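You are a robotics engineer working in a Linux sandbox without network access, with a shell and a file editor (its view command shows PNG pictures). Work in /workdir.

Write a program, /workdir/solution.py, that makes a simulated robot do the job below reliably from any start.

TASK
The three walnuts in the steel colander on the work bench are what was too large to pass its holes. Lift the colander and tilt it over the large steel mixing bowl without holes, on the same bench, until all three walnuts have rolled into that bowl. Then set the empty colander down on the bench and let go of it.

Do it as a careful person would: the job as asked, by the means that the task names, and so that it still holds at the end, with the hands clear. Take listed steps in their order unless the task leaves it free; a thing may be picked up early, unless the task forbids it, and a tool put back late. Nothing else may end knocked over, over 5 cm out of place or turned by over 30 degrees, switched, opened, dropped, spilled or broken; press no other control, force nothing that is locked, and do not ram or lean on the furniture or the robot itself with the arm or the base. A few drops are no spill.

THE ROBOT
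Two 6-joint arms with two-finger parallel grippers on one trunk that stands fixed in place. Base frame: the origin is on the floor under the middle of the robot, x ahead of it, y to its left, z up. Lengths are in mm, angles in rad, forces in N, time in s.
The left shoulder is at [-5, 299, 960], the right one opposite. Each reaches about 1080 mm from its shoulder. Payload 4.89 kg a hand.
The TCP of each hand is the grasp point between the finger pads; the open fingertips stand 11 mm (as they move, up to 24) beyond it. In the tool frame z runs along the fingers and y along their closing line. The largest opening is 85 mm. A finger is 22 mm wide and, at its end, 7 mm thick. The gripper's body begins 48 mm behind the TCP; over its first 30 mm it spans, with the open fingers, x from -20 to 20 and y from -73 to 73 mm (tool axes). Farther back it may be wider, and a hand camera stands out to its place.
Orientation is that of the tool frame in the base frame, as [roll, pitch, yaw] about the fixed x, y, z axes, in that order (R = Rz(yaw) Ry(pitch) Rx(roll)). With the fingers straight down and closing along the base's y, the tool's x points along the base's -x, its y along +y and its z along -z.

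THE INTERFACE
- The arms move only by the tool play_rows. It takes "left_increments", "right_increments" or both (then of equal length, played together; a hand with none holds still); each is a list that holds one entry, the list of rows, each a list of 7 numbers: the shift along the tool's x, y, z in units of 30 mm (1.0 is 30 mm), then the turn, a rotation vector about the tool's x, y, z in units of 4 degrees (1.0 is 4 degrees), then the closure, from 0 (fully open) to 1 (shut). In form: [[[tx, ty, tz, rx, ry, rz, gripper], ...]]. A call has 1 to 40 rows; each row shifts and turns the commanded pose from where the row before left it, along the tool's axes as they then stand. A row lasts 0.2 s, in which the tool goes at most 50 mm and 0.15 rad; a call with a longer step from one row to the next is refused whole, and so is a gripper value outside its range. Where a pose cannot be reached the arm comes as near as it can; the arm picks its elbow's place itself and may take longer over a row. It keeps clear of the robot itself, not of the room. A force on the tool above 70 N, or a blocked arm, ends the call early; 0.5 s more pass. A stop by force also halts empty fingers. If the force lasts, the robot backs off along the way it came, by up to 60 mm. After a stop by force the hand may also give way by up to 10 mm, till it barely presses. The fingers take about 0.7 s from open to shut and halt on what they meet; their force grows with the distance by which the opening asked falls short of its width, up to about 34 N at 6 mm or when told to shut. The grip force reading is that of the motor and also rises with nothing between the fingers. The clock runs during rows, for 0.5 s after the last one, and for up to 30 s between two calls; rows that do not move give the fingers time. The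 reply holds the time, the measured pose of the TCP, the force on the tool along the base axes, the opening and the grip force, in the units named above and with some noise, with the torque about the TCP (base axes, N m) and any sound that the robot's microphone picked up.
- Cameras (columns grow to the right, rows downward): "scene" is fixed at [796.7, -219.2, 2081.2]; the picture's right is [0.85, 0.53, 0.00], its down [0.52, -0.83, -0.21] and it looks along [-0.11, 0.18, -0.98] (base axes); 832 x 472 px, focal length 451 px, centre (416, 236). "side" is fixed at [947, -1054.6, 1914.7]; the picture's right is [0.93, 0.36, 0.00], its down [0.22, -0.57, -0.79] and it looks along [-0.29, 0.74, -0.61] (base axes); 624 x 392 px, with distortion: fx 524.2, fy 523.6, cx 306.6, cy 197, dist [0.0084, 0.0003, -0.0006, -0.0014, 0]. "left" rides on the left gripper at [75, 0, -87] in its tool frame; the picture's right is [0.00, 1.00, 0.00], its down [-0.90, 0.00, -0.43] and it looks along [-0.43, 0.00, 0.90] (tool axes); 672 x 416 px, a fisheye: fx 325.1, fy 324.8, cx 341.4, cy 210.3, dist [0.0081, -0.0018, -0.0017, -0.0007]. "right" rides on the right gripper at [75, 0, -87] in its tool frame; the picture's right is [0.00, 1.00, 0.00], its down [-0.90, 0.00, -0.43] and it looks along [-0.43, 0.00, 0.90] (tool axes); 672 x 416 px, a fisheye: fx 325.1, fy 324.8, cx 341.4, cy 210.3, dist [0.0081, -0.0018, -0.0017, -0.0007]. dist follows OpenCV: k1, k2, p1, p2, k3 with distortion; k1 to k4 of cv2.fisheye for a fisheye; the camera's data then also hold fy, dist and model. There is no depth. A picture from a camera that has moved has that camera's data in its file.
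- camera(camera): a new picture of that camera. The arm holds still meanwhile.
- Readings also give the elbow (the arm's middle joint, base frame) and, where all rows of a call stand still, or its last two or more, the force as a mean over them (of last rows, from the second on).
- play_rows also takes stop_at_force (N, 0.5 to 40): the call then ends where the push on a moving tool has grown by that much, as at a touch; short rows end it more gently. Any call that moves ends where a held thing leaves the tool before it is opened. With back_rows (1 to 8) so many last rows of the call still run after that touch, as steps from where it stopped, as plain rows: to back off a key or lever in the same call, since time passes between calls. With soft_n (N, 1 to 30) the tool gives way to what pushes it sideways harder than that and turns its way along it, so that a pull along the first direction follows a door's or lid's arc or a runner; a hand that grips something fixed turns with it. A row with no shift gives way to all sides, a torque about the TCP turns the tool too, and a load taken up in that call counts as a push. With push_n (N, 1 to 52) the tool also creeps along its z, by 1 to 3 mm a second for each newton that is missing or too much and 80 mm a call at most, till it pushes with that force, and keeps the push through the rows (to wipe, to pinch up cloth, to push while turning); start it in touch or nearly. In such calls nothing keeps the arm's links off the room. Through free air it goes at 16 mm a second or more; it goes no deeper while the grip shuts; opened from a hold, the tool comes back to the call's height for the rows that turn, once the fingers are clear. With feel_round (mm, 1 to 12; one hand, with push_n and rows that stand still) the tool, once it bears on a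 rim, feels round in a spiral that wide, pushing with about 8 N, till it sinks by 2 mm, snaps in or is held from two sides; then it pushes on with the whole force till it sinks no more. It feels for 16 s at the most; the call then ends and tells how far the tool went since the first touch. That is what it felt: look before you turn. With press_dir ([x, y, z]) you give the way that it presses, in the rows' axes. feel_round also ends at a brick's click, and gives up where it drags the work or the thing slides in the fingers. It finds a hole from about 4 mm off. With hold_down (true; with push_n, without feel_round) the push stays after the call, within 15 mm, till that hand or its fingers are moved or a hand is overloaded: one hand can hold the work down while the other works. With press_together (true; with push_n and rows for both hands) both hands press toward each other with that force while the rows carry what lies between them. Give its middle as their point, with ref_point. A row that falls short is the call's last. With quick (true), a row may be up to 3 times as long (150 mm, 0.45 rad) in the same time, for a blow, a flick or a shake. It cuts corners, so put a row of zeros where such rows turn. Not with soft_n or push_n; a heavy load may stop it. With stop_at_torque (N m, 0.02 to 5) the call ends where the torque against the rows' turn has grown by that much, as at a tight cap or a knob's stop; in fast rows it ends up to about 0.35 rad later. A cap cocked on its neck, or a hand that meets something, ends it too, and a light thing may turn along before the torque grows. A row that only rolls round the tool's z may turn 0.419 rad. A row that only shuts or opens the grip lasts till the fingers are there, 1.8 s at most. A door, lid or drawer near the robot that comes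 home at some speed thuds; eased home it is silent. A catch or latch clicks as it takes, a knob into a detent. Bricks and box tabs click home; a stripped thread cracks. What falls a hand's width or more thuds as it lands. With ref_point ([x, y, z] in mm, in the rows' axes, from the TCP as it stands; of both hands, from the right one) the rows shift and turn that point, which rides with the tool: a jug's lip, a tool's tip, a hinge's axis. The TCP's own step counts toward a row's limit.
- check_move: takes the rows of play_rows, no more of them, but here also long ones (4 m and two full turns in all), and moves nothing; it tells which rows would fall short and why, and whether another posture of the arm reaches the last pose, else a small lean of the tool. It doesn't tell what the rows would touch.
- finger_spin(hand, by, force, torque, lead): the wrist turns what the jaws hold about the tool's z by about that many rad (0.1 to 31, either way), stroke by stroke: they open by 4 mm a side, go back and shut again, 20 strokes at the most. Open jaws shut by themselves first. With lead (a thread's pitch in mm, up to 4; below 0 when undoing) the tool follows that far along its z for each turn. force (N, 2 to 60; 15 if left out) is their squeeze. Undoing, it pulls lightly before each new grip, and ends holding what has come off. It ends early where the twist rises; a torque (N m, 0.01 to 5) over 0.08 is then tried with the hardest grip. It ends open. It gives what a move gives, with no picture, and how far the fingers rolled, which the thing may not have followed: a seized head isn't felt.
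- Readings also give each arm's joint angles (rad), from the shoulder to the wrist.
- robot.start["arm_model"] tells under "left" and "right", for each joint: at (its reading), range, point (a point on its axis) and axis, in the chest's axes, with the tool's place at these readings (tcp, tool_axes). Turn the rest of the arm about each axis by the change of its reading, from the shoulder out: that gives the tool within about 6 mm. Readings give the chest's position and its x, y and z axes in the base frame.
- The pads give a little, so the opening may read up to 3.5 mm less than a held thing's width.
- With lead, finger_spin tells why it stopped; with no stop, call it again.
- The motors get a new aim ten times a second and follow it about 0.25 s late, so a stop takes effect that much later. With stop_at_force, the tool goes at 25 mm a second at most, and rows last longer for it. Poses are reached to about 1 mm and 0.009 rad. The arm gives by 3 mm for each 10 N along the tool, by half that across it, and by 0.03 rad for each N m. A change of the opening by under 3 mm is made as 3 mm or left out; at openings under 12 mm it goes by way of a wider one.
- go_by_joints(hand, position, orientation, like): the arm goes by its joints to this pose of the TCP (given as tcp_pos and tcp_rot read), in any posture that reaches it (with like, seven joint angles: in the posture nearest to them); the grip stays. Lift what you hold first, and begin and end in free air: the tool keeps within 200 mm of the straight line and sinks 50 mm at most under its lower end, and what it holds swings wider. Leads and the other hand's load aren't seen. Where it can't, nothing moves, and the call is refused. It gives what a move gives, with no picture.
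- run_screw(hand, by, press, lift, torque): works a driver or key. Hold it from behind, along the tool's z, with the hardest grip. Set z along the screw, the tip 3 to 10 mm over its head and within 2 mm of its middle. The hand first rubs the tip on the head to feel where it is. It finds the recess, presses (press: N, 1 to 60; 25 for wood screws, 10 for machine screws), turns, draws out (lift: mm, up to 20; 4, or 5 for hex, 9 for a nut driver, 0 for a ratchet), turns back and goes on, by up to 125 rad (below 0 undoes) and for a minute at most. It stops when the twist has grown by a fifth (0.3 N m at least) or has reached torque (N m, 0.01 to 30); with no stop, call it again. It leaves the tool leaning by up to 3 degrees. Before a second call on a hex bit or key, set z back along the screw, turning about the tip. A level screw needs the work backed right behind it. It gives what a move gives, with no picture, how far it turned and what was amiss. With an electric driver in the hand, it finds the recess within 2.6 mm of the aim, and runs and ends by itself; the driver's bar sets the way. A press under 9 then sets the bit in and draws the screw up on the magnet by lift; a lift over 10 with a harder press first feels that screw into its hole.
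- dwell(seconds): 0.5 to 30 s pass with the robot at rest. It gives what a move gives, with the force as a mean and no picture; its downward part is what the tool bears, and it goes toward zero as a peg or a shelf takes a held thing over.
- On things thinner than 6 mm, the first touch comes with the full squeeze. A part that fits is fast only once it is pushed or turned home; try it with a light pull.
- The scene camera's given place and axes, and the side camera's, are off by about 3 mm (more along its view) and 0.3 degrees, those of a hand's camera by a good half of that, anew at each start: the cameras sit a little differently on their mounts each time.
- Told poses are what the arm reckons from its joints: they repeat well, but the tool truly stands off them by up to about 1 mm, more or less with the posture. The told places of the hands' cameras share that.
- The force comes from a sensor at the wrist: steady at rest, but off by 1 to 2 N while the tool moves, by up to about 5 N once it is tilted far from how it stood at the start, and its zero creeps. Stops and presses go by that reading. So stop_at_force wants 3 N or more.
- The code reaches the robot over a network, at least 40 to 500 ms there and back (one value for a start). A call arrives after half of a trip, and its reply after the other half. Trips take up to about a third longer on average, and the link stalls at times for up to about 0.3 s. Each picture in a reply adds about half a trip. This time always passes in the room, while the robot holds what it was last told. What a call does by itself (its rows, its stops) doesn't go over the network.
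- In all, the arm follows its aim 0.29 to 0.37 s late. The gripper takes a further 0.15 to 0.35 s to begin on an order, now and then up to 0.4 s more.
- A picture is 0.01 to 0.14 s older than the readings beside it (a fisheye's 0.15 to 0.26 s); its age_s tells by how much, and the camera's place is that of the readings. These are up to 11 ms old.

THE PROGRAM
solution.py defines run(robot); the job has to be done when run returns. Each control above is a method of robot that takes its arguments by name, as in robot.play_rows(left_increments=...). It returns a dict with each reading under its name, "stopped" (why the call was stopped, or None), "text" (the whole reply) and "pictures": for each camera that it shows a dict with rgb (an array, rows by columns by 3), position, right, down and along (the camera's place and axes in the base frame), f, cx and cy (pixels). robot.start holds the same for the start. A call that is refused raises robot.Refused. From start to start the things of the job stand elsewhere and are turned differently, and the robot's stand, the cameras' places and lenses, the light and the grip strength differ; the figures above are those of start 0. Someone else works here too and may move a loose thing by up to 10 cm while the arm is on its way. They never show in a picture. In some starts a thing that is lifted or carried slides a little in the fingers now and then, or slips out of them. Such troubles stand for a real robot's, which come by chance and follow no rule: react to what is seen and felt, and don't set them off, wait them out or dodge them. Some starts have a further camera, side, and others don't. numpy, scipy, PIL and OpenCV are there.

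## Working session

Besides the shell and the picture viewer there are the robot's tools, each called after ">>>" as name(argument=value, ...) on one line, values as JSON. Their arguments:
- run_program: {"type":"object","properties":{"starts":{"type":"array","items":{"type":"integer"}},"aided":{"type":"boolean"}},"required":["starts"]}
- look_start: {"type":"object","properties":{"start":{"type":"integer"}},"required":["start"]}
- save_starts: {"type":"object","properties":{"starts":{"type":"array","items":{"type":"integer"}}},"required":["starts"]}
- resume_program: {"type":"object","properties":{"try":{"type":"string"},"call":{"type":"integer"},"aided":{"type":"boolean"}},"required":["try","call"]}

Start 0 reads:
t: 0.0
left_tcp_pos: [375.2, 97.5, 1321.3]
left_tcp_rot: [-3.141, 0.0, 3.14]
left_force: [0.0, 0.0, 0.0]
left_ft_torque: [0.0, 0.0, 0.0]
left_width: 85.2
left_grasp_force: 0.1
left_joint angles: [0.496, -0.044, 0.0, 1.141, 1.098, 1.571, 0.494]
left_elbow: [41.0, 423.0, 1384.9]
right_tcp_pos: [325.7, -210.9, 1321.6]
right_tcp_rot: [-3.141, 0.002, -3.14]
right_force: [0.0, 0.0, 0.0]
right_ft_torque: [0.0, 0.0, 0.0]
right_width: 85.2
right_grasp_force: 0.2
right_joint angles: [0.26, -0.305, 0.0, 1.347, 1.042, 1.571, 0.258]
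right_elbow: [-66.0, -446.0, 1365.0]
chest position: [0.0, 0.1, 960.1]
chest axes: [[1.0, -0.0002, 0.0], [0.0002, 1.0, 0.0], [0.0, 0.0, 1.0]]
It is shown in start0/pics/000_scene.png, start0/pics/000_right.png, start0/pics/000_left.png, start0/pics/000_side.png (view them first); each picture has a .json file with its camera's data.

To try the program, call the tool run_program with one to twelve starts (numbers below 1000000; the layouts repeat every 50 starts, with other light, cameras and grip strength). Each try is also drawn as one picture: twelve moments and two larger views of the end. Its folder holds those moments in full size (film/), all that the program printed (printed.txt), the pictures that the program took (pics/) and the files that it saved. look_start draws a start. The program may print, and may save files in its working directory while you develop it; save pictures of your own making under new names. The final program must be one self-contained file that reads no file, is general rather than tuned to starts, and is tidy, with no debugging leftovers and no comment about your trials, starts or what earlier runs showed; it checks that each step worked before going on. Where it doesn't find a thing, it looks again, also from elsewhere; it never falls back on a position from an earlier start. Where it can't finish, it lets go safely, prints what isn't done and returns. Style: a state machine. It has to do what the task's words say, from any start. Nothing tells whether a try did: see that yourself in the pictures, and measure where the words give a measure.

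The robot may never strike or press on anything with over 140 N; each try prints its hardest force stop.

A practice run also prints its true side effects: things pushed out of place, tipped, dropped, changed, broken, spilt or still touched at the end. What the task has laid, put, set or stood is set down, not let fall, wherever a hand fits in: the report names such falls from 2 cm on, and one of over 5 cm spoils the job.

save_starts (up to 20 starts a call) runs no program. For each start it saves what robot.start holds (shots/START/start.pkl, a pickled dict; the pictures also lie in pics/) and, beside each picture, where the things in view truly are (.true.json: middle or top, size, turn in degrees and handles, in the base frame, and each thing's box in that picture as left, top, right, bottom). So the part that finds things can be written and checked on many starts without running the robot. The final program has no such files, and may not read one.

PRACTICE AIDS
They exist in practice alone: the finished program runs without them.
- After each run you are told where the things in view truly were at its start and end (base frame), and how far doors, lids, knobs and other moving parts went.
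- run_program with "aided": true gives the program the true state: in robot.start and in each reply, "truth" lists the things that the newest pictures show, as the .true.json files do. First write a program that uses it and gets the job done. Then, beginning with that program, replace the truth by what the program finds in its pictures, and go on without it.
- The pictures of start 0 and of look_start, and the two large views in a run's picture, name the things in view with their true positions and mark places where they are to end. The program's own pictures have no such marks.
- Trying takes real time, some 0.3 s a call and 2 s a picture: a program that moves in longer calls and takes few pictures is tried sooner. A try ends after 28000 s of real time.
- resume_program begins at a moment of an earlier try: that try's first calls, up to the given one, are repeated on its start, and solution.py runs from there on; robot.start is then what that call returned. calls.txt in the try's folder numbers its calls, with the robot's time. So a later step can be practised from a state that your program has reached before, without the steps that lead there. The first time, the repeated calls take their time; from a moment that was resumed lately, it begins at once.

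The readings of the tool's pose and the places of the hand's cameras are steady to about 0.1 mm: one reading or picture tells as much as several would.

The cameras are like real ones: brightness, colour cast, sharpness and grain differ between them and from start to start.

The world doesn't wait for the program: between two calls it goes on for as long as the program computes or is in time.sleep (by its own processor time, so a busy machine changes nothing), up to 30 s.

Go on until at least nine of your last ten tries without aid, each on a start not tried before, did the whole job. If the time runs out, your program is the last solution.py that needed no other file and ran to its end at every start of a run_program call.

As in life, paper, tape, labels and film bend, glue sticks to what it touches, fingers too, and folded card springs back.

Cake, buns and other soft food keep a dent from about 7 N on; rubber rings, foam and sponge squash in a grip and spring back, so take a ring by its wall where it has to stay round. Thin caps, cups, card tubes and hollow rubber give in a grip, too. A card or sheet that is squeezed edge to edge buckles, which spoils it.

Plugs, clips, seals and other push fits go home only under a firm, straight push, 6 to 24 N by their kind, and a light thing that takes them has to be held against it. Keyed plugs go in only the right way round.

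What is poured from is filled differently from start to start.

```bash
cd /workdir; ls -laR . | head -50; cat start0/pics/*.json; nproc; python3 -c "import cv2, scipy, numpy; print(cv2.__version__, scipy.__version__, numpy.__version__)"
```

```text
.:
total 16
drwxr-xr-x  4 agent agent 4096 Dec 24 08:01 .
drwxr-xr-x 22 root  root  4096 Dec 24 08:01 ..
drwxr-xr-x  2 agent agent 4096 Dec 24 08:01 pics
drwxr-xr-x  3 agent agent 4096 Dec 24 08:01 start0

./pics:
total 8
drwxr-xr-x 2 agent agent 4096 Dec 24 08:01 .
drwxr-xr-x 4 agent agent 4096 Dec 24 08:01 ..

./start0:
total 12
drwxr-xr-x 3 agent agent 4096 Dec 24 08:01 .
drwxr-xr-x 4 agent agent 4096 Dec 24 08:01 ..
drwxr-xr-x 2 agent agent 4096 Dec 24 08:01 pics

./start0/pics:
total 1676
drwxr-xr-x 2 agent agent   4096 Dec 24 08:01 .
drwxr-xr-x 3 agent agent   4096 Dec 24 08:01 ..
-rw-r--r-- 1 agent agent    272 Jan  1  1970 000_left.json
-rw-r--r-- 1 agent agent 328331 Jan  1  1970 000_left.png
-rw-r--r-- 1 agent agent    270 Jan  1  1970 000_right.json
-rw-r--r-- 1 agent agent 359409 Jan  1  1970 000_right.png
-rw-r--r-- 1 agent agent    194 Jan  1  1970 000_scene.json
-rw-r--r-- 1 agent agent 643654 Jan  1  1970 000_scene.png
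-rw-r--r-- 1 agent agent    275 Jan  1  1970 000_side.json
-rw-r--r-- 1 agent agent 349924 Jan  1  1970 000_side.png
{"position": [300.0, 97.6, 1408.7], "right": [0.0032, 1.0, -0.0005], "down": [0.9027, -0.0027, 0.4301], "along": [0.4301, -0.0019, -0.9027], "f": 325.1, "cx": 341.4, "cy": 210.3, "fy": 324.8, "dist": [0.0081, -0.0018, -0.0017, -0.0007], "model": "fisheye", "age_s": 0.253}{"position": [249.5, -211.8, 1409.6], "right": [0.0, 1.0, -0.0002], "down": [0.9021, 0.0001, 0.4315], "along": [0.4315, -0.0002, -0.9021], "f": 325.1, "cx": 341.4, "cy": 210.3, "fy": 324.8, "dist": [0.0081, -0.0018, -0.0017, -0.0007], "model": "fisheye", "age_s": 0.181}{"position": [796.7, -219.2, 2081.2], "right": [0.8454, 0.5341, 0.0], "down": [0.5224, -0.8268, -0.2087], "along": [-0.1115, 0.1765, -0.978], "f": 450.9, "cx": 416.0, "cy": 236.0, "age_s": 0.11}{"position": [947.0, -1054.6, 1914.7], "right": [0.9311, 0.3647, 0.0], "down": [0.2227, -0.5685, -0.792], "along": [-0.2889, 0.7374, -0.6105], "f": 524.2, "cx": 306.6, "cy": 197.0, "fy": 523.6, "dist": [0.0084, 0.0003, -0.0006, -0.0014, 0], "model": "radial", "age_s": 0.112}2
4.12.0 1.16.1 2.3.5
```

View /workdir/start0/pics/000_scene.png

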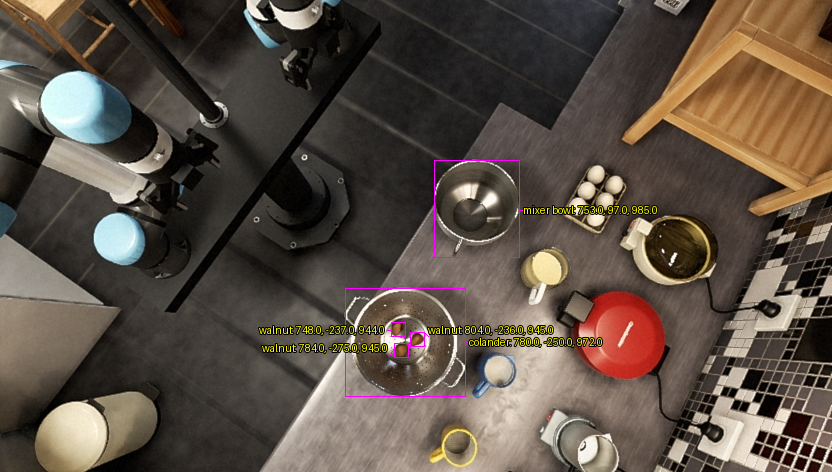

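View /workdir/start0/pics/000_right.png

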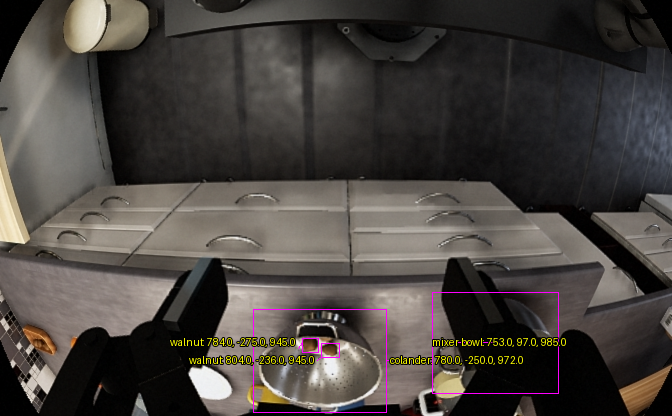

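View /workdir/start0/pics/000_left.png

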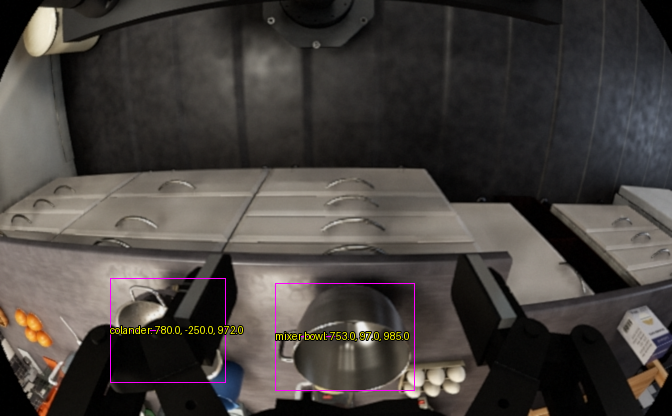

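View /workdir/start0/pics/000_side.png

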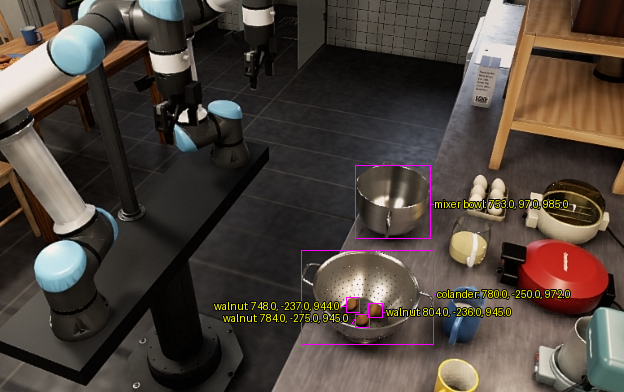

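>>> save_starts(starts=[0,1,2,3,4,5,6,7,8,9,10,11,12,13,14,15,16,17,18,19])

```text
shots/0: start.pkl, pics/000_scene.true.json, pics/000_right.true.json, pics/000_left.true.json, pics/000_side.true.json
shots/1: start.pkl, pics/000_scene.true.json, pics/000_right.true.json, pics/000_left.true.json, pics/000_side.true.json
shots/2: start.pkl, pics/000_scene.true.json, pics/000_right.true.json, pics/000_left.true.json, pics/000_side.true.json
shots/3: start.pkl, pics/000_scene.true.json, pics/000_right.true.json, pics/000_left.true.json, pics/000_side.true.json
shots/4: start.pkl, pics/000_scene.true.json, pics/000_right.true.json, pics/000_left.true.json, pics/000_side.true.json
shots/5: start.pkl, pics/000_scene.true.json, pics/000_right.true.json, pics/000_left.true.json, pics/000_side.true.json
shots/6: start.pkl, pics/000_scene.true.json, pics/000_right.true.json, pics/000_left.true.json, pics/000_side.true.json
shots/7: start.pkl, pics/000_scene.true.json, pics/000_right.true.json, pics/000_left.true.json, pics/000_side.true.json
shots/8: start.pkl, pics/000_scene.true.json, pics/000_right.true.json, pics/000_left.true.json, pics/000_side.true.json
shots/9: start.pkl, pics/000_scene.true.json, pics/000_right.true.json, pics/000_left.true.json, pics/000_side.true.json
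shots/10: start.pkl, pics/000_scene.true.json, pics/000_right.true.json, pics/000_left.true.json, pics/000_side.true.json
shots/11: start.pkl, pics/000_scene.true.json, pics/000_right.true.json, pics/000_left.true.json, pics/000_side.true.json
shots/12: start.pkl, pics/000_scene.true.json, pics/000_right.true.json, pics/000_left.true.json, pics/000_side.true.json
shots/13: start.pkl, pics/000_scene.true.json, pics/000_right.true.json, pics/000_left.true.json, pics/000_side.true.json
shots/14: start.pkl, pics/000_scene.true.json, pics/000_right.true.json, pics/000_left.true.json, pics/000_side.true.json
shots/15: start.pkl, pics/000_scene.true.json, pics/000_right.true.json, pics/000_left.true.json, pics/000_side.true.json
shots/16: start.pkl, pics/000_scene.true.json, pics/000_right.true.json, pics/000_left.true.json, pics/000_side.true.json
shots/17: start.pkl, pics/000_scene.true.json, pics/000_right.true.json, pics/000_left.true.json, pics/000_side.true.json
shots/18: start.pkl, pics/000_scene.true.json, pics/000_right.true.json, pics/000_left.true.json, pics/000_side.true.json
shots/19: start.pkl, pics/000_scene.true.json, pics/000_right.true.json, pics/000_left.true.json, pics/000_side.true.json
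```

```bash
cd /workdir; ls shots/0 shots/0/pics; cat shots/0/pics/000_scene.true.json; echo; python3 -c "
import pickle
s=pickle.load(open('shots/0/start.pkl','rb'))
for k,v in s.items():
    if k=='pictures':
        for c,p in v.items(): print(c,{a:(b if a!='rgb' else b.shape) for a,b in p.items()})
    else: print(k,':',v)
"
```

```text
shots/0:
pics
start.pkl

shots/0/pics:
000_left.json
000_left.png
000_left.true.json
000_right.json
000_right.png
000_right.true.json
000_scene.json
000_scene.png
000_scene.true.json
000_side.json
000_side.png
000_side.true.json
{"time_s": 0.0, "things": [{"name": "colander", "centre": [780.0, -250.0, 972.0], "size": [300.0, 236.0, 125.0], "yaw": 0.0, "tilt": 0, "foot_top_z": [910.0, 1035.0], "handles": [[927.0, -250.0, 1031.0], [633.0, -250.0, 1031.0]], "box": [345, 288, 465, 396]}, {"name": "mixer bowl", "centre": [753.0, 97.0, 985.0], "size": [237.0, 200.0, 150.0], "yaw": -80.0, "tilt": 0, "foot_top_z": [910.0, 1060.0], "handles": [[772.0, -13.0, 1010.0]], "box": [434, 160, 519, 257]}, {"name": "walnut", "centre": [804.0, -236.0, 945.0], "size": [38.0, 32.0, 30.0], "yaw": -90.0, "tilt": 22, "foot_top_z": [923.0, 967.0], "box": [410, 332, 424, 346]}, {"name": "walnut", "centre": [748.0, -237.0, 944.0], "size": [38.0, 32.0, 30.0], "yaw": -88.0, "tilt": 23, "foot_top_z": [921.0, 968.0], "box": [391, 322, 405, 336]}, {"name": "walnut", "centre": [784.0, -275.0, 945.0], "size": [38.0, 32.0, 30.0], "yaw": -87.0, "tilt": 23, "foot_top_z": [922.0, 969.0], "box": [394, 343, 408, 357]}]}
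stopped : None
text : t: 0.0
left_tcp_pos: [375.2, 97.5, 1321.3]
left_tcp_rot: [-3.141, 0.0, 3.14]
left_force: [0.0, 0.0, 0.0]
left_ft_torque: [0.0, 0.0, 0.0]
left_width: 85.2
left_grasp_force: 0.1
left_joint angles: [0.496, -0.044, 0.0, 1.141, 1.098, 1.571, 0.494]
left_elbow: [41.0, 423.0, 1384.9]
right_tcp_pos: [325.7, -210.9, 1321.6]
right_tcp_rot: [-3.141, 0.002, -3.14]
right_force: [0.0, 0.0, 0.0]
right_ft_torque: [0.0, 0.0, 0.0]
right_width: 85.2
right_grasp_force: 0.2
right_joint angles: [0.26, -0.305, 0.0, 1.347, 1.042, 1.571, 0.258]
right_elbow: [-66.0, -446.0, 1365.0]
chest position: [0.0, 0.1, 960.1]
chest axes: [[1.0, -0.0002, 0.0], [0.0002, 1.0, 0.0], [0.0, 0.0, 1.0]]
t : 0.0
left_tcp_pos : [375.2, 97.5, 1321.3]
left_tcp_rot : [-3.141, 0.0, 3.14]
left_force : [0.0, 0.0, 0.0]
left_ft_torque : [0.0, 0.0, 0.0]
left_width : 85.2
left_grasp_force : 0.1
left_joint angles : [0.496, -0.044, 0.0, 1.141, 1.098, 1.571, 0.494]
left_elbow : [41.0, 423.0, 1384.9]
right_tcp_pos : [325.7, -210.9, 1321.6]
right_tcp_rot : [-3.141, 0.002, -3.14]
right_force : [0.0, 0.0, 0.0]
right_ft_torque : [0.0, 0.0, 0.0]
right_width : 85.2
right_grasp_force : 0.2
right_joint angles : [0.26, -0.305, 0.0, 1.347, 1.042, 1.571, 0.258]
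right_elbow : [-66.0, -446.0, 1365.0]
chest position : [0.0, 0.1, 960.1]
chest axes : [[1.0, -0.0002, 0.0], [0.0002, 1.0, 0.0], [0.0, 0.0, 1.0]]
scene {'position': array([ 796.7, -219.2, 2081.2]), 'right': array([0.8454, 0.5341, 0.    ]), 'down': array([ 0.5224, -0.8268, -0.2087]), 'along': array([-0.1115,  0.1765, -0.978 ]), 'f': 450.9, 'cx': 416.0, 'cy': 236.0, 'age_s': 0.11, 'rgb': (472, 832, 3)}
right {'position': array([ 249.5, -211.8, 1409.6]), 'right': array([ 0.e+00,  1.e+00, -2.e-04]), 'down': array([9.021e-01, 1.000e-04, 4.315e-01]), 'along': array([ 4.315e-01, -2.000e-04, -9.021e-01]), 'f': 325.1, 'cx': 341.4, 'cy': 210.3, 'fy': 324.8, 'dist': array([ 0.0081, -0.0018, -0.0017, -0.0007]), 'model': 'fisheye', 'age_s': 0.181, 'rgb': (416, 672, 3)}
left {'position': array([ 300. ,   97.6, 1408.7]), 'right': array([ 3.2e-03,  1.0e+00, -5.0e-04]), 'down': array([ 0.9027, -0.0027,  0.4301]), 'along': array([ 0.4301, -0.0019, -0.9027]), 'f': 325.1, 'cx': 341.4, 'cy': 210.3, 'fy': 324.8, 'dist': array([ 0.0081, -0.0018, -0.0017, -0.0007]), 'model': 'fisheye', 'age_s': 0.253, 'rgb': (416, 672, 3)}
side {'position': array([  947. , -1054.6,  1914.7]), 'right': array([0.9311, 0.3647, 0.    ]), 'down': array([ 0.2227, -0.5685, -0.792 ]), 'along': array([-0.2889,  0.7374, -0.6105]), 'f': 524.2, 'cx': 306.6, 'cy': 197.0, 'fy': 523.6, 'dist': array([ 0.0084,  0.0003, -0.0006, -0.0014,  0.    ]), 'model': 'radial', 'age_s': 0.112, 'rgb': (392, 624, 3)}
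arm_model : {'left': {'at': [0.49498, -0.04346, 0.0, 1.1411, 1.09834, 1.57045, 0.49375], 'range': [[-2.96706, 2.96706], [-1.65806, 1.95477], [0.0, 0.0], [0.03491, 2.86234], [-1.15192, 4.76475], [-2.96706, 2.96706], [-3.05433, 3.05433]], 'point': [[60.0, 420.0, 0.0], [-5.6, 298.6, 0.0], [-5.6, 298.6, 0.0], [40.4, 422.6, 424.6], [347.5, 256.8, 603.2], [287.1, 145.1, 603.2], [375.2, 97.5, 503.3]], 'axis': [[0.0, 0.0, -1.0], [0.4751, 0.8799, 0.0], [0.0, 0.0, 0.0], [0.4751, 0.8799, 0.0], [-0.4751, -0.8799, 0.0], [0.8799, -0.4751, 0.0006], [-0.0004, 0.0006, 1.0]], 'slides': [False, False, False, False, False, False, False], 'tcp': [375.2, 97.4, 361.2], 'tool_axes': [[-1.0, 0.0014, -0.0004], [0.0014, 1.0, -0.0006], [0.0004, -0.0006, -1.0]]}, 'right': {'at': [0.25936, -0.30596, 0.0, 1.3467, 1.04249, 1.57167, 0.25744], 'range': [[-2.96706, 2.96706], [-1.65806, 1.95477], [0.0, 0.0], [0.03491, 2.86234], [-1.15192, 4.76475], [-2.96706, 2.96706], [-3.05433, 3.05433]], 'point': [[60.0, -420.0, 0.0], [24.6, -286.6, 0.0], [24.6, -286.6, 0.0], [-65.5, -446.1, 405.3], [261.4, -359.3, 603.5], [228.8, -236.6, 603.5], [325.7, -211.0, 503.6]], 'axis': [[0.0, 0.0, 1.0], [-0.2564, 0.9666, 0.0], [0.0, 0.0, 0.0], [-0.2564, 0.9666, 0.0], [0.2564, -0.9666, 0.0], [-0.9666, -0.2564, -0.0017], [0.0019, -0.0004, -1.0]], 'slides': [False, False, False, False, False, False, False], 'tcp': [325.9, -211.0, 361.6], 'tool_axes': [[-1.0, -0.0018, -0.0019], [-0.0018, 1.0, -0.0004], [0.0019, -0.0004, -1.0]]}}
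```

```bash
cd /workdir; python3 -c "
import pickle,json
for i in range(20):
    s=pickle.load(open(f'shots/{i}/start.pkl','rb'))
    t=json.load(open(f'shots/{i}/pics/000_scene.true.json'))
    print(i, list(s['pictures']), s['pictures']['scene']['position'], s['pictures']['scene']['along'],s['pictures']['scene']['f'],s['pictures']['scene']['rgb'].shape, s['left_tcp_pos'], s['right_tcp_pos'], s['chest position'])
    print('   ',json.dumps(t)[:1200])
"
```

```text
0 ['scene', 'right', 'left', 'side'] [ 796.7 -219.2 2081.2] [-0.1115  0.1765 -0.978 ] 450.9 (472, 832, 3) [375.2, 97.5, 1321.3] [325.7, -210.9, 1321.6] [0.0, 0.1, 960.1]
    {"time_s": 0.0, "things": [{"name": "colander", "centre": [780.0, -250.0, 972.0], "size": [300.0, 236.0, 125.0], "yaw": 0.0, "tilt": 0, "foot_top_z": [910.0, 1035.0], "handles": [[927.0, -250.0, 1031.0], [633.0, -250.0, 1031.0]], "box": [345, 288, 465, 396]}, {"name": "mixer bowl", "centre": [753.0, 97.0, 985.0], "size": [237.0, 200.0, 150.0], "yaw": -80.0, "tilt": 0, "foot_top_z": [910.0, 1060.0], "handles": [[772.0, -13.0, 1010.0]], "box": [434, 160, 519, 257]}, {"name": "walnut", "centre": [804.0, -236.0, 945.0], "size": [38.0, 32.0, 30.0], "yaw": -90.0, "tilt": 22, "foot_top_z": [923.0, 967.0], "box": [410, 332, 424, 346]}, {"name": "walnut", "centre": [748.0, -237.0, 944.0], "size": [38.0, 32.0, 30.0], "yaw": -88.0, "tilt": 23, "foot_top_z": [921.0, 968.0], "box": [391, 322, 405, 336]}, {"name": "walnut", "centre": [784.0, -275.0, 945.0], "size": [38.0, 32.0, 30.0], "yaw": -87.0, "tilt": 23, "foot_top_z": [922.0, 969.0], "box": [394, 343, 408, 357]}]}
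1 ['scene', 'right', 'left', 'side'] [ 821.9  105.9 2035.3] [-0.2841 -0.1778 -0.9422] 625.3 (472, 832, 3) [363.7, 134.4, 1358.8] [359.3, -146.1, 1320.9] [-0.2, -0.1, 960.0]
    {"time_s": 0.0, "things": [{"name": "colander", "centre": [730.0, -150.0, 972.0], "size": [300.0, 236.0, 125.0], "yaw": 0.0, "tilt": 0, "foot_top_z": [910.0, 1035.0], "handles": [[877.0, -150.0, 1031.0], [583.0, -150.0, 1031.0]], "box": [236, 240, 385, 409]}, {"name": "mixer bowl", "centre": [706.0, 135.0, 985.0], "size": [237.0, 200.0, 150.0], "yaw": 73.0, "tilt": 0, "foot_top_z": [910.0, 1060.0], "handles": [[739.0, 242.0, 1010.0]], "box": [398, 328, 531, 466]}, {"name": "walnut", "centre": [754.0, -136.0, 945.0], "size": [38.0, 32.0, 30.0], "yaw": -90.0, "tilt": 22, "foot_top_z": [923.0, 967.0], "box": [311, 338, 330, 358]}, {"name": "walnut", "centre": [698.0, -137.0, 944.0], "size": [38.0, 32.0, 30.0], "yaw": -88.0, "tilt": 23, "foot_top_z": [921.0, 968.0], "box": [325, 311, 345, 330]}, {"name": "walnut", "centre": [734.0, -175.0, 945.0], "size": [38.0, 32.0, 30.0], "yaw": -87.0, "tilt": 23, "foot_top_z": [922.0, 969.0], "box": [296, 316, 316, 335]}]}
2 ['scene', 'right', 'left', 'side'] [ 792.9  200.6 2008.7] [-0.2979 -0.2663 -0.9167] 642.9 (472, 832, 3) [343.0, 182.7, 1321.6] [349.9, -167.2, 1320.8] [-0.1, 0.2, 960.0]
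    {"time_s": 0.0, "things": [{"name": "colander", "centre": [680.0, -150.0, 972.0], "size": [300.0, 236.0, 125.0], "yaw": 0.0, "tilt": 0, "foot_top_z": [910.0, 1035.0], "handles": [[827.0, -150.0, 1031.0], [533.0, -150.0, 1031.0]], "box": [216, 227, 372, 378]}, {"name": "mixer bowl", "centre": [680.0, 147.0, 985.0], "size": [237.0, 200.0, 150.0], "yaw": -102.0, "tilt": 0, "foot_top_z": [910.0, 1060.0], "handles": [[658.0, 38.0, 1010.0]], "box": [375, 364, 516, 472]}, {"name": "walnut", "centre": [704.0, -136.0, 945.0], "size": [38.0, 32.0, 30.0], "yaw": -90.0, "tilt": 22, "foot_top_z": [923.0, 967.0], "box": [294, 321, 312, 341]}, {"name": "walnut", "centre": [648.0, -137.0, 944.0], "size": [38.0, 32.0, 30.0], "yaw": -88.0, "tilt": 23, "foot_top_z": [921.0, 968.0], "box": [312, 297, 333, 317]}, {"name": "walnut", "centre": [684.0, -175.0, 945.0], "size": [38.0, 32.0, 30.0], "yaw": -87.0, "tilt": 23, "foot_top_z": [922.0, 969.0], "box": [283, 297, 303, 316]}]}
3 ['scene', 'right', 'left', 'side'] [ 694.8   36.1 2059.2] [-0.1926 -0.0794 -0.978 ] 556.4 (472, 832, 3) [344.5, 178.7, 1352.0] [345.5, -176.4, 1379.0] [0.0, 0.0, 960.1]
    {"time_s": 0.0, "things": [{"name": "colander", "centre": [730.0, -150.0, 972.0], "size": [300.0, 236.0, 125.0], "yaw": 0.0, "tilt": 0, "foot_top_z": [910.0, 1035.0], "handles": [[877.0, -150.0, 1031.0], [583.0, -150.0, 1031.0]], "box": [247, 254, 378, 415]}, {"name": "mixer bowl", "centre": [694.0, 157.0, 985.0], "size": [237.0, 200.0, 150.0], "yaw": -1.0, "tilt": 0, "foot_top_z": [910.0, 1060.0], "handles": [[806.0, 154.0, 1010.0]], "box": [425, 313, 539, 442]}, {"name": "walnut", "centre": [754.0, -135.0, 945.0], "size": [38.0, 32.0, 30.0], "yaw": -90.0, "tilt": 22, "foot_top_z": [923.0, 967.0], "box": [315, 340, 333, 357]}, {"name": "walnut",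 "centre": [698.0, -137.0, 944.0], "size": [38.0, 32.0, 30.0], "yaw": -88.0, "tilt": 23, "foot_top_z": [921.0, 968.0], "box": [323, 313, 341, 330]}, {"name": "walnut", "centre": [734.0, -175.0, 945.0], "size": [38.0, 32.0, 30.0], "yaw": -87.0, "tilt": 23, "foot_top_z": [922.0, 969.0], "box": [299, 322, 318, 339]}]}
4 ['scene', 'right', 'left', 'side'] [ 840.9  128.3 2081.7] [-0.3079 -0.1769 -0.9348] 608.4 (472, 832, 3) [369.0, 120.3, 1363.9] [360.9, -142.8, 1376.4] [0.0, -0.0, 960.0]
    {"time_s": 0.0, "things": [{"name": "colander", "centre": [730.0, -250.0, 972.0], "size": [300.0, 236.0, 125.0], "yaw": 0.0, "tilt": 0, "foot_top_z": [910.0, 1035.0], "handles": [[877.0, -250.0, 1031.0], [583.0, -250.0, 1031.0]], "box": [197, 225, 332, 376]}, {"name": "mixer bowl", "centre": [685.0, 215.0, 985.0], "size": [237.0, 200.0, 150.0], "yaw": 89.0, "tilt": 0, "foot_top_z": [910.0, 1060.0], "handles": [[686.0, 327.0, 1010.0]], "box": [439, 342, 571, 468]}, {"name": "walnut", "centre": [754.0, -235.0, 945.0], "size": [38.0, 32.0, 30.0], "yaw": -90.0, "tilt": 22, "foot_top_z": [923.0, 967.0], "box": [268, 315, 285, 333]}, {"name": "walnut", "centre": [698.0, -237.0, 944.0], "size": [38.0, 32.0, 30.0], "yaw": -88.0, "tilt": 23, "foot_top_z": [921.0, 968.0], "box": [280, 290, 299, 308]}, {"name": "walnut", "centre": [734.0, -275.0, 945.0], "size": [38.0, 32.0, 30.0], "yaw": -87.0, "tilt": 23, "foot_top_z": [922.0, 969.0], "box": [254, 296, 273, 313]}]}
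5 ['scene', 'right', 'left', 'side'] [ 743.2 -312.6 2032.5] [-0.1259  0.3156 -0.9405] 440.9 (472, 832, 3) [355.6, 154.8, 1320.9] [339.9, -186.5, 1346.7] [0.1, 0.1, 960.0]
    {"time_s": 0.0, "things": [{"name": "colander", "centre": [730.0, -200.0, 972.0], "size": [300.0, 236.0, 125.0], "yaw": 0.0, "tilt": 0, "foot_top_z": [910.0, 1035.0], "handles": [[877.0, -200.0, 1031.0], [583.0, -200.0, 1031.0]], "box": [364, 292, 496, 403]}, {"name": "mixer bowl", "centre": [706.0, 166.0, 985.0], "size": [237.0, 200.0, 150.0], "yaw": 79.0, "tilt": 0, "foot_top_z": [910.0, 1060.0], "handles": [[728.0, 275.0, 1010.0]], "box": [429, 167, 512, 250]}, {"name": "walnut", "centre": [754.0, -186.0, 945.0], "size": [38.0, 32.0, 30.0], "yaw": -90.0, "tilt": 22, "foot_top_z": [923.0, 967.0], "box": [433, 339, 447, 354]}, {"name": "walnut", "centre": [698.0, -187.0, 944.0], "size": [38.0, 32.0, 30.0], "yaw": -88.0, "tilt": 23, "foot_top_z": [921.0, 968.0], "box": [412, 332, 425, 347]}, {"name": "walnut", "centre": [734.0, -225.0, 945.0], "size": [38.0, 32.0, 30.0], "yaw": -87.0, "tilt": 23, "foot_top_z": [922.0, 969.0], "box": [419, 353, 433, 367]}]}
6 ['scene', 'right', 'left', 'side'] [ 814.7  100.1 2050.4] [-0.26   -0.1913 -0.9465] 601.1 (472, 832, 3) [358.5, 149.3, 1349.6] [348.9, -169.0, 1320.9] [0.0, 0.0, 960.2]
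    {"time_s": 0.0, "things": [{"name": "colander", "centre": [780.0, -200.0, 972.0], "size": [300.0, 236.0, 125.0], "yaw": 0.0, "tilt": 0, "foot_top_z": [910.0, 1035.0], "handles": [[927.0, -200.0, 1031.0], [633.0, -200.0, 1031.0]], "box": [215, 241, 356, 394]}, {"name": "mixer bowl", "centre": [754.0, 79.0, 985.0], "size": [237.0, 200.0, 150.0], "yaw": 158.0, "tilt": 0, "foot_top_z": [910.0, 1060.0], "handles": [[651.0, 121.0, 1010.0]], "box": [355, 344, 486, 472]}, {"name": "walnut", "centre": [804.0, -186.0, 945.0], "size": [38.0, 32.0, 30.0], "yaw": -90.0, "tilt": 22, "foot_top_z": [923.0, 967.0], "box": [287, 330, 304, 350]}, {"name": "walnut", "centre": [748.0, -187.0, 944.0], "size": [38.0, 32.0, 30.0], "yaw": -88.0, "tilt": 23, "foot_top_z": [921.0, 968.0], "box": [302, 306, 321, 325]}, {"name": "walnut", "centre": [784.0, -225.0, 945.0], "size": [38.0, 32.0, 30.0], "yaw": -87.0, "tilt": 23, "foot_top_z": [922.0, 969.0], "box": [275, 309, 294, 327]}]}
7 ['scene', 'right', 'left', 'side'] [ 753.6  -65.6 2079. ] [-0.1198  0.0943 -0.9883] 455.2 (472, 832, 3) [365.0, 132.4, 1347.7] [336.9, -192.8, 1320.8] [0.1, -0.0, 960.2]
    {"time_s": 0.0, "things": [{"name": "colander", "centre": [730.0, -200.0, 972.0], "size": [300.0, 236.0, 125.0], "yaw": 0.0, "tilt": 0, "foot_top_z": [910.0, 1035.0], "handles": [[877.0, -200.0, 1031.0], [583.0, -200.0, 1031.0]], "box": [308, 278, 415, 397]}, {"name": "mixer bowl", "centre": [727.0, 164.0, 985.0], "size": [237.0, 200.0, 150.0], "yaw": 93.0, "tilt": 0, "foot_top_z": [910.0, 1060.0], "handles": [[722.0, 276.0, 1010.0]], "box": [437, 198, 526, 286]}, {"name": "walnut", "centre": [754.0, -186.0, 945.0], "size": [38.0, 32.0, 30.0], "yaw": -90.0, "tilt": 22, "foot_top_z": [923.0, 967.0], "box": [370, 331, 385, 343]}, {"name": "walnut",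 "centre": [698.0, -187.0, 944.0], "size": [38.0, 32.0, 30.0], "yaw": -88.0, "tilt": 23, "foot_top_z": [921.0, 968.0], "box": [355, 314, 370, 328]}, {"name": "walnut", "centre": [734.0, -225.0, 945.0], "size": [38.0, 32.0, 30.0], "yaw": -87.0, "tilt": 23, "foot_top_z": [922.0, 969.0], "box": [352, 335, 366, 349]}]}
8 ['scene', 'right', 'left', 'side'] [ 593.6 -113.5 2106.7] [ 0.0511  0.2532 -0.9661] 532.6 (472, 832, 3) [351.6, 163.0, 1321.2] [358.6, -149.6, 1321.6] [0.2, 0.0, 960.1]
    {"time_s": 0.0, "things": [{"name": "colander", "centre": [780.0, -150.0, 972.0], "size": [300.0, 236.0, 125.0], "yaw": 0.0, "tilt": 0, "foot_top_z": [910.0, 1035.0], "handles": [[927.0, -150.0, 1031.0], [633.0, -150.0, 1031.0]], "box": [437, 315, 590, 443]}, {"name": "mixer bowl", "centre": [787.0, 296.0, 985.0], "size": [237.0, 200.0, 150.0], "yaw": -2.0, "tilt": 0, "foot_top_z": [910.0, 1060.0], "handles": [[899.0, 292.0, 1010.0]], "box": [412, 120, 519, 217]}, {"name": "walnut", "centre": [804.0, -136.0, 945.0], "size": [38.0, 32.0, 30.0], "yaw": -90.0, "tilt": 22, "foot_top_z": [923.0, 967.0], "box": [508, 359, 522, 377]}, {"name": "walnut", "centre": [748.0, -137.0, 944.0], "size": [38.0, 32.0, 30.0], "yaw": -88.0, "tilt": 23, "foot_top_z": [921.0, 968.0], "box": [483, 365, 498, 383]}, {"name": "walnut", "centre": [784.0, -175.0, 945.0], "size": [38.0, 32.0, 30.0], "yaw": -87.0, "tilt": 23, "foot_top_z": [922.0, 969.0], "box": [503, 380, 519, 397]}]}
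9 ['scene', 'right', 'left', 'side'] [ 647.3  343.3 2032. ] [-0.0539 -0.3333 -0.9413] 591.8 (472, 832, 3) [363.3, 136.3, 1321.1] [353.0, -160.4, 1321.0] [0.1, -0.1, 960.1]
    {"time_s": 0.0, "things": [{"name": "colander", "centre": [780.0, -150.0, 972.0], "size": [300.0, 236.0, 125.0], "yaw": 0.0, "tilt": 0, "foot_top_z": [910.0, 1035.0], "handles": [[927.0, -150.0, 1031.0], [633.0, -150.0, 1031.0]], "box": [219, 122, 382, 241]}, {"name": "mixer bowl", "centre": [756.0, 154.0, 985.0], "size": [237.0, 200.0, 150.0], "yaw": -59.0, "tilt": 0, "foot_top_z": [910.0, 1060.0], "handles": [[814.0, 58.0, 1010.0]], "box": [275, 286, 398, 411]}, {"name": "walnut", "centre": [804.0, -136.0, 945.0], "size": [38.0, 32.0, 30.0], "yaw": -90.0, "tilt": 22, "foot_top_z": [923.0, 967.0], "box": [290, 198, 305, 216]}, {"name": "walnut", "centre": [748.0, -137.0, 944.0], "size": [38.0, 32.0, 30.0], "yaw": -88.0, "tilt": 23, "foot_top_z": [921.0, 968.0], "box": [318, 192, 333, 211]}, {"name": "walnut", "centre": [784.0, -175.0, 945.0], "size": [38.0, 32.0, 30.0], "yaw": -87.0, "tilt": 23, "foot_top_z": [922.0, 969.0], "box": [297, 178, 313, 196]}]}
10 ['scene', 'right', 'left', 'side'] [ 803.9 -155.3 2084.4] [-0.1163  0.1773 -0.9772] 437.9 (472, 832, 3) [348.1, 171.4, 1321.3] [342.0, -184.6, 1320.6] [-0.0, 0.0, 960.0]
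    {"time_s": 0.0, "things": [{"name": "colander", "centre": [780.0, -200.0, 972.0], "size": [300.0, 236.0, 125.0], "yaw": 0.0, "tilt": 0, "foot_top_z": [910.0, 1035.0], "handles": [[927.0, -200.0, 1031.0], [633.0, -200.0, 1031.0]], "box": [337, 289, 452, 395]}, {"name": "mixer bowl", "centre": [759.0, 196.0, 985.0], "size": [237.0, 200.0, 150.0], "yaw": 4.0, "tilt": 0, "foot_top_z": [910.0, 1060.0], "handles": [[871.0, 203.0, 1010.0]], "box": [429, 155, 517, 237]}, {"name": "walnut", "centre": [804.0, -186.0, 945.0], "size": [38.0, 32.0, 30.0], "yaw": -90.0, "tilt": 22, "foot_top_z": [923.0, 967.0], "box": [400, 332, 414, 345]}, {"name": "walnut", "centre": [748.0, -187.0, 944.0], "size": [38.0, 32.0, 30.0], "yaw": -88.0, "tilt": 23, "foot_top_z": [921.0, 968.0], "box": [381, 322, 395, 336]}, {"name": "walnut", "centre": [784.0, -225.0, 945.0], "size": [38.0, 32.0, 30.0], "yaw": -87.0, "tilt": 23, "foot_top_z": [922.0, 969.0], "box": [384, 342, 398, 356]}]}
11 ['scene', 'right', 'left', 'side'] [ 703.9  168.8 2044.3] [-0.0938 -0.2205 -0.9709] 590.9 (472, 832, 3) [364.7, 132.4, 1321.2] [363.6, -135.4, 1371.7] [-0.0, -0.0, 960.0]
    {"time_s": 0.0, "things": [{"name": "colander", "centre": [730.0, -150.0, 972.0], "size": [300.0, 236.0, 125.0], "yaw": 0.0, "tilt": 0, "foot_top_z": [910.0, 1035.0], "handles": [[877.0, -150.0, 1031.0], [583.0, -150.0, 1031.0]], "box": [249, 154, 414, 284]}, {"name": "mixer bowl", "centre": [735.0, 145.0, 985.0], "size": [237.0, 200.0, 150.0], "yaw": 81.0, "tilt": 0, "foot_top_z": [910.0, 1060.0], "handles": [[753.0, 255.0, 1010.0]], "box": [328, 303, 451, 447]}, {"name": "walnut", "centre": [754.0, -136.0, 945.0], "size": [38.0, 32.0, 30.0], "yaw": -90.0, "tilt": 22, "foot_top_z": [923.0, 967.0], "box": [323, 232, 339, 251]}, {"name": "walnut",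 "centre": [698.0, -137.0, 944.0], "size": [38.0, 32.0, 30.0], "yaw": -88.0, "tilt": 23, "foot_top_z": [921.0, 968.0], "box": [348, 220, 365, 240]}, {"name": "walnut", "centre": [734.0, -175.0, 945.0], "size": [38.0, 32.0, 30.0], "yaw": -87.0, "tilt": 23, "foot_top_z": [922.0, 969.0], "box": [324, 210, 341, 228]}]}
12 ['scene', 'right', 'left', 'side'] [ 522.9  -25.3 2070. ] [ 0.0503  0.0126 -0.9987] 648.4 (472, 832, 3) [379.0, 82.6, 1321.2] [353.7, -159.8, 1357.3] [0.0, -0.1, 959.9]
    {"time_s": 0.0, "things": [{"name": "colander", "centre": [680.0, -250.0, 972.0], "size": [300.0, 236.0, 125.0], "yaw": 0.0, "tilt": 0, "foot_top_z": [910.0, 1035.0], "handles": [[827.0, -250.0, 1031.0], [533.0, -250.0, 1031.0]], "box": [504, 117, 654, 303]}, {"name": "mixer bowl", "centre": [631.0, 112.0, 985.0], "size": [237.0, 200.0, 150.0], "yaw": 96.0, "tilt": 0, "foot_top_z": [910.0, 1060.0], "handles": [[620.0, 223.0, 1010.0]], "box": [281, 121, 426, 248]}, {"name": "walnut", "centre": [704.0, -236.0, 945.0], "size": [38.0, 32.0, 30.0], "yaw": -90.0, "tilt": 22, "foot_top_z": [923.0, 967.0], "box": [549, 189, 570, 207]}, {"name": "walnut", "centre": [648.0, -237.0, 944.0], "size": [38.0, 32.0, 30.0], "yaw": -88.0, "tilt": 23, "foot_top_z": [921.0, 968.0], "box": [546, 221, 566, 239]}, {"name": "walnut", "centre": [684.0, -275.0, 945.0], "size": [38.0, 32.0, 30.0], "yaw": -87.0, "tilt": 23, "foot_top_z": [922.0, 969.0], "box": [570, 206, 591, 225]}]}
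13 ['scene', 'right', 'left', 'side'] [ 605.5 -370.6 2029.5] [-0.0801  0.2927 -0.9529] 473.4 (472, 832, 3) [379.1, 81.2, 1355.1] [327.3, -207.8, 1353.1] [0.1, 0.0, 959.9]
    {"time_s": 0.0, "things": [{"name": "colander", "centre": [730.0, -250.0, 972.0], "size": [300.0, 236.0, 125.0], "yaw": 0.0, "tilt": 0, "foot_top_z": [910.0, 1035.0], "handles": [[877.0, -250.0, 1031.0], [583.0, -250.0, 1031.0]], "box": [418, 282, 563, 401]}, {"name": "mixer bowl", "centre": [706.0, 63.0, 985.0], "size": [237.0, 200.0, 150.0], "yaw": 177.0, "tilt": 0, "foot_top_z": [910.0, 1060.0], "handles": [[594.0, 68.0, 1010.0]], "box": [459, 158, 566, 249]}, {"name": "walnut", "centre": [754.0, -236.0, 945.0], "size": [38.0, 32.0, 30.0], "yaw": -90.0, "tilt": 22, "foot_top_z": [923.0, 967.0], "box": [489, 331, 504, 347]}, {"name": "walnut", "centre": [698.0, -237.0, 944.0], "size": [38.0, 32.0, 30.0], "yaw": -88.0, "tilt": 23, "foot_top_z": [921.0, 968.0], "box": [465, 326, 479, 342]}, {"name": "walnut", "centre": [734.0, -275.0, 945.0], "size": [38.0, 32.0, 30.0], "yaw": -87.0, "tilt": 23, "foot_top_z": [922.0, 969.0], "box": [476, 347, 491, 362]}]}
14 ['scene', 'right', 'left', 'side'] [ 739.2  -10.5 2079.8] [-0.1697  0.0522 -0.9841] 471.6 (472, 832, 3) [341.3, 184.8, 1380.5] [352.5, -161.9, 1355.2] [-0.0, 0.1, 959.9]
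    {"time_s": 0.0, "things": [{"name": "colander", "centre": [730.0, -150.0, 972.0], "size": [300.0, 236.0, 125.0], "yaw": 0.0, "tilt": 0, "foot_top_z": [910.0, 1035.0], "handles": [[877.0, -150.0, 1031.0], [583.0, -150.0, 1031.0]], "box": [294, 267, 405, 406]}, {"name": "mixer bowl", "centre": [701.0, 227.0, 985.0], "size": [237.0, 200.0, 150.0], "yaw": -4.0, "tilt": 0, "foot_top_z": [910.0, 1060.0], "handles": [[813.0, 219.0, 1010.0]], "box": [461, 218, 555, 324]}, {"name": "walnut", "centre": [754.0, -136.0, 945.0], "size": [38.0, 32.0, 30.0], "yaw": -90.0, "tilt": 22, "foot_top_z": [923.0, 967.0], "box": [356, 335, 372, 348]}, {"name": "walnut", "centre": [698.0, -137.0, 944.0], "size": [38.0, 32.0, 30.0], "yaw": -88.0, "tilt": 23, "foot_top_z": [921.0, 968.0], "box": [348, 313, 364, 325]}, {"name": "walnut", "centre": [734.0, -175.0, 945.0], "size": [38.0, 32.0, 30.0], "yaw": -87.0, "tilt": 23, "foot_top_z": [922.0, 969.0], "box": [338, 332, 353, 346]}]}
15 ['scene', 'right', 'left', 'side'] [ 765.8  -67.3 2065.6] [-0.2011 -0.0134 -0.9795] 624.1 (472, 832, 3) [376.2, 93.7, 1367.9] [342.4, -181.6, 1349.1] [-0.1, -0.1, 960.0]
    {"time_s": 0.0, "things": [{"name": "colander", "centre": [730.0, -250.0, 972.0], "size": [300.0, 236.0, 125.0], "yaw": 0.0, "tilt": 0, "foot_top_z": [910.0, 1035.0], "handles": [[877.0, -250.0, 1031.0], [583.0, -250.0, 1031.0]], "box": [231, 241, 378, 427]}, {"name": "mixer bowl", "centre": [739.0, 79.0, 985.0], "size": [237.0, 200.0, 150.0], "yaw": -86.0, "tilt": 0, "foot_top_z": [910.0, 1060.0], "handles": [[748.0, -33.0, 1010.0]], "box": [433, 288, 582, 415]}, {"name": "walnut", "centre": [754.0, -236.0, 945.0], "size": [38.0, 32.0, 30.0], "yaw": -90.0, "tilt": 22, "foot_top_z": [923.0, 967.0], "box": [311, 340, 331, 357]}, {"name": "walnut",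 "centre": [698.0, -237.0, 944.0], "size": [38.0, 32.0, 30.0], "yaw": -88.0, "tilt": 23, "foot_top_z": [921.0, 968.0], "box": [311, 308, 331, 325]}, {"name": "walnut", "centre": [734.0, -275.0, 945.0], "size": [38.0, 32.0, 30.0], "yaw": -87.0, "tilt": 23, "foot_top_z": [922.0, 969.0], "box": [289, 326, 309, 344]}]}
16 ['scene', 'right', 'left', 'side'] [ 712.7  -46.9 2076.8] [-0.1907  0.0058 -0.9816] 582.6 (472, 832, 3) [367.4, 124.9, 1321.1] [328.5, -206.0, 1380.3] [-0.0, 0.4, 960.0]
    {"time_s": 0.0, "things": [{"name": "colander", "centre": [680.0, -250.0, 972.0], "size": [300.0, 236.0, 125.0], "yaw": 0.0, "tilt": 0, "foot_top_z": [910.0, 1035.0], "handles": [[827.0, -250.0, 1031.0], [533.0, -250.0, 1031.0]], "box": [238, 251, 374, 423]}, {"name": "mixer bowl", "centre": [676.0, 137.0, 985.0], "size": [237.0, 200.0, 150.0], "yaw": 91.0, "tilt": 0, "foot_top_z": [910.0, 1060.0], "handles": [[674.0, 249.0, 1010.0]], "box": [457, 268, 589, 385]}, {"name": "walnut", "centre": [704.0, -236.0, 945.0], "size": [38.0, 32.0, 30.0], "yaw": -90.0, "tilt": 22, "foot_top_z": [923.0, 967.0], "box": [314, 340, 333, 356]}, {"name": "walnut", "centre": [648.0, -237.0, 944.0], "size": [38.0, 32.0, 30.0], "yaw": -88.0, "tilt": 23, "foot_top_z": [921.0, 968.0], "box": [312, 310, 331, 326]}, {"name": "walnut", "centre": [684.0, -275.0, 945.0], "size": [38.0, 32.0, 30.0], "yaw": -87.0, "tilt": 23, "foot_top_z": [922.0, 969.0], "box": [292, 330, 311, 346]}]}
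17 ['scene', 'right', 'left', 'side'] [ 776.2    2.4 2029.8] [-0.242  -0.0456 -0.9692] 582.8 (472, 832, 3) [352.9, 161.1, 1320.9] [353.2, -159.9, 1321.0] [-0.0, 0.1, 960.0]
    {"time_s": 0.0, "things": [{"name": "colander", "centre": [730.0, -150.0, 972.0], "size": [300.0, 236.0, 125.0], "yaw": 0.0, "tilt": 0, "foot_top_z": [910.0, 1035.0], "handles": [[877.0, -150.0, 1031.0], [583.0, -150.0, 1031.0]], "box": [262, 252, 405, 433]}, {"name": "mixer bowl", "centre": [715.0, 97.0, 985.0], "size": [237.0, 200.0, 150.0], "yaw": 174.0, "tilt": 0, "foot_top_z": [910.0, 1060.0], "handles": [[604.0, 109.0, 1010.0]], "box": [417, 292, 541, 433]}, {"name": "walnut", "centre": [754.0, -136.0, 945.0], "size": [38.0, 32.0, 30.0], "yaw": -90.0, "tilt": 22, "foot_top_z": [923.0, 967.0], "box": [337, 349, 356, 367]}, {"name": "walnut", "centre": [698.0, -137.0, 944.0], "size": [38.0, 32.0, 30.0], "yaw": -88.0, "tilt": 23, "foot_top_z": [921.0, 968.0], "box": [340, 318, 360, 335]}, {"name": "walnut", "centre": [734.0, -175.0, 945.0], "size": [38.0, 32.0, 30.0], "yaw": -87.0, "tilt": 23, "foot_top_z": [922.0, 969.0], "box": [317, 333, 336, 351]}]}
18 ['scene', 'right', 'left', 'side'] [ 912.9  102.3 2065.1] [-0.3654 -0.0674 -0.9284] 574.3 (472, 832, 3) [335.1, 196.3, 1321.3] [361.9, -139.2, 1367.7] [0.0, 0.2, 959.9]
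    {"time_s": 0.0, "things": [{"name": "colander", "centre": [730.0, -150.0, 972.0], "size": [300.0, 236.0, 125.0], "yaw": 0.0, "tilt": 0, "foot_top_z": [910.0, 1035.0], "handles": [[877.0, -150.0, 1031.0], [583.0, -150.0, 1031.0]], "box": [233, 253, 365, 416]}, {"name": "mixer bowl", "centre": [702.0, 289.0, 985.0], "size": [237.0, 200.0, 150.0], "yaw": -170.0, "tilt": 0, "foot_top_z": [910.0, 1060.0], "handles": [[592.0, 269.0, 1010.0]], "box": [484, 296, 603, 428]}, {"name": "walnut", "centre": [754.0, -136.0, 945.0], "size": [38.0, 32.0, 30.0], "yaw": -90.0, "tilt": 22, "foot_top_z": [923.0, 967.0], "box": [304, 346, 322, 362]}, {"name": "walnut", "centre": [698.0, -137.0, 944.0], "size": [38.0, 32.0, 30.0], "yaw": -88.0, "tilt": 23, "foot_top_z": [921.0, 968.0], "box": [308, 318, 326, 333]}, {"name": "walnut", "centre": [734.0, -175.0, 945.0], "size": [38.0, 32.0, 30.0], "yaw": -87.0, "tilt": 23, "foot_top_z": [922.0, 969.0], "box": [286, 331, 304, 348]}]}
19 ['scene', 'right', 'left', 'side'] [ 716.4  -25.6 2067.3] [-0.1918 -0.1118 -0.975 ] 636.8 (472, 832, 3) [376.3, 94.9, 1321.1] [332.2, -199.9, 1321.4] [0.0, -0.1, 960.1]
    {"time_s": 0.0, "things": [{"name": "colander", "centre": [730.0, -250.0, 972.0], "size": [300.0, 236.0, 125.0], "yaw": 0.0, "tilt": 0, "foot_top_z": [910.0, 1035.0], "handles": [[877.0, -250.0, 1031.0], [583.0, -250.0, 1031.0]], "box": [216, 234, 365, 407]}, {"name": "mixer bowl", "centre": [706.0, 63.0, 985.0], "size": [237.0, 200.0, 150.0], "yaw": -87.0, "tilt": 0, "foot_top_z": [910.0, 1060.0], "handles": [[712.0, -49.0, 1010.0]], "box": [401, 345, 545, 472]}, {"name": "walnut", "centre": [754.0, -236.0, 945.0], "size": [38.0, 32.0, 30.0], "yaw": -90.0, "tilt": 22, "foot_top_z": [923.0, 967.0], "box": [292, 330, 312, 350]}, {"name": "walnut",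 "centre": [698.0, -237.0, 944.0], "size": [38.0, 32.0, 30.0], "yaw": -88.0, "tilt": 23, "foot_top_z": [921.0, 968.0], "box": [305, 301, 326, 321]}, {"name": "walnut", "centre": [734.0, -275.0, 945.0], "size": [38.0, 32.0, 30.0], "yaw": -87.0, "tilt": 23, "foot_top_z": [922.0, 969.0], "box": [277, 308, 298, 327]}]}
```

```bash
cd /workdir; mkdir -p dev; cat > dev/mont.py <<'E'
import sys,cv2,numpy as np
def mont(files,cols,out,scale=1.0,labels=None):
    ims=[cv2.imread(f) if isinstance(f,str) else f for f in files]
    ims=[cv2.resize(i,None,fx=scale,fy=scale,interpolation=cv2.INTER_AREA if scale<1 else cv2.INTER_CUBIC) for i in ims]
    h=max(i.shape[0] for i in ims);w=max(i.shape[1] for i in ims)
    rows=(len(ims)+cols-1)//cols
    M=np.zeros((rows*h,cols*w,3),np.uint8)
    for k,i in enumerate(ims):
        r,c=divmod(k,cols);M[r*h:r*h+i.shape[0],c*w:c*w+i.shape[1]]=i
        if labels: cv2.putText(M,str(labels[k]),(c*w+4,r*h+18),0,0.6,(0,255,0),2)
    cv2.imwrite(out,M)
E
cd dev; python3 -c "
from mont import *
mont([f'../shots/{i}/pics/000_scene.png' for i in range(1,7)],2,'m1.png',1,list(range(1,7)))
mont([f'../shots/{i}/pics/000_scene.png' for i in range(7,19)],3,'m2.png',0.75,list(range(7,19)))
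"
```

```text
(no output)
```

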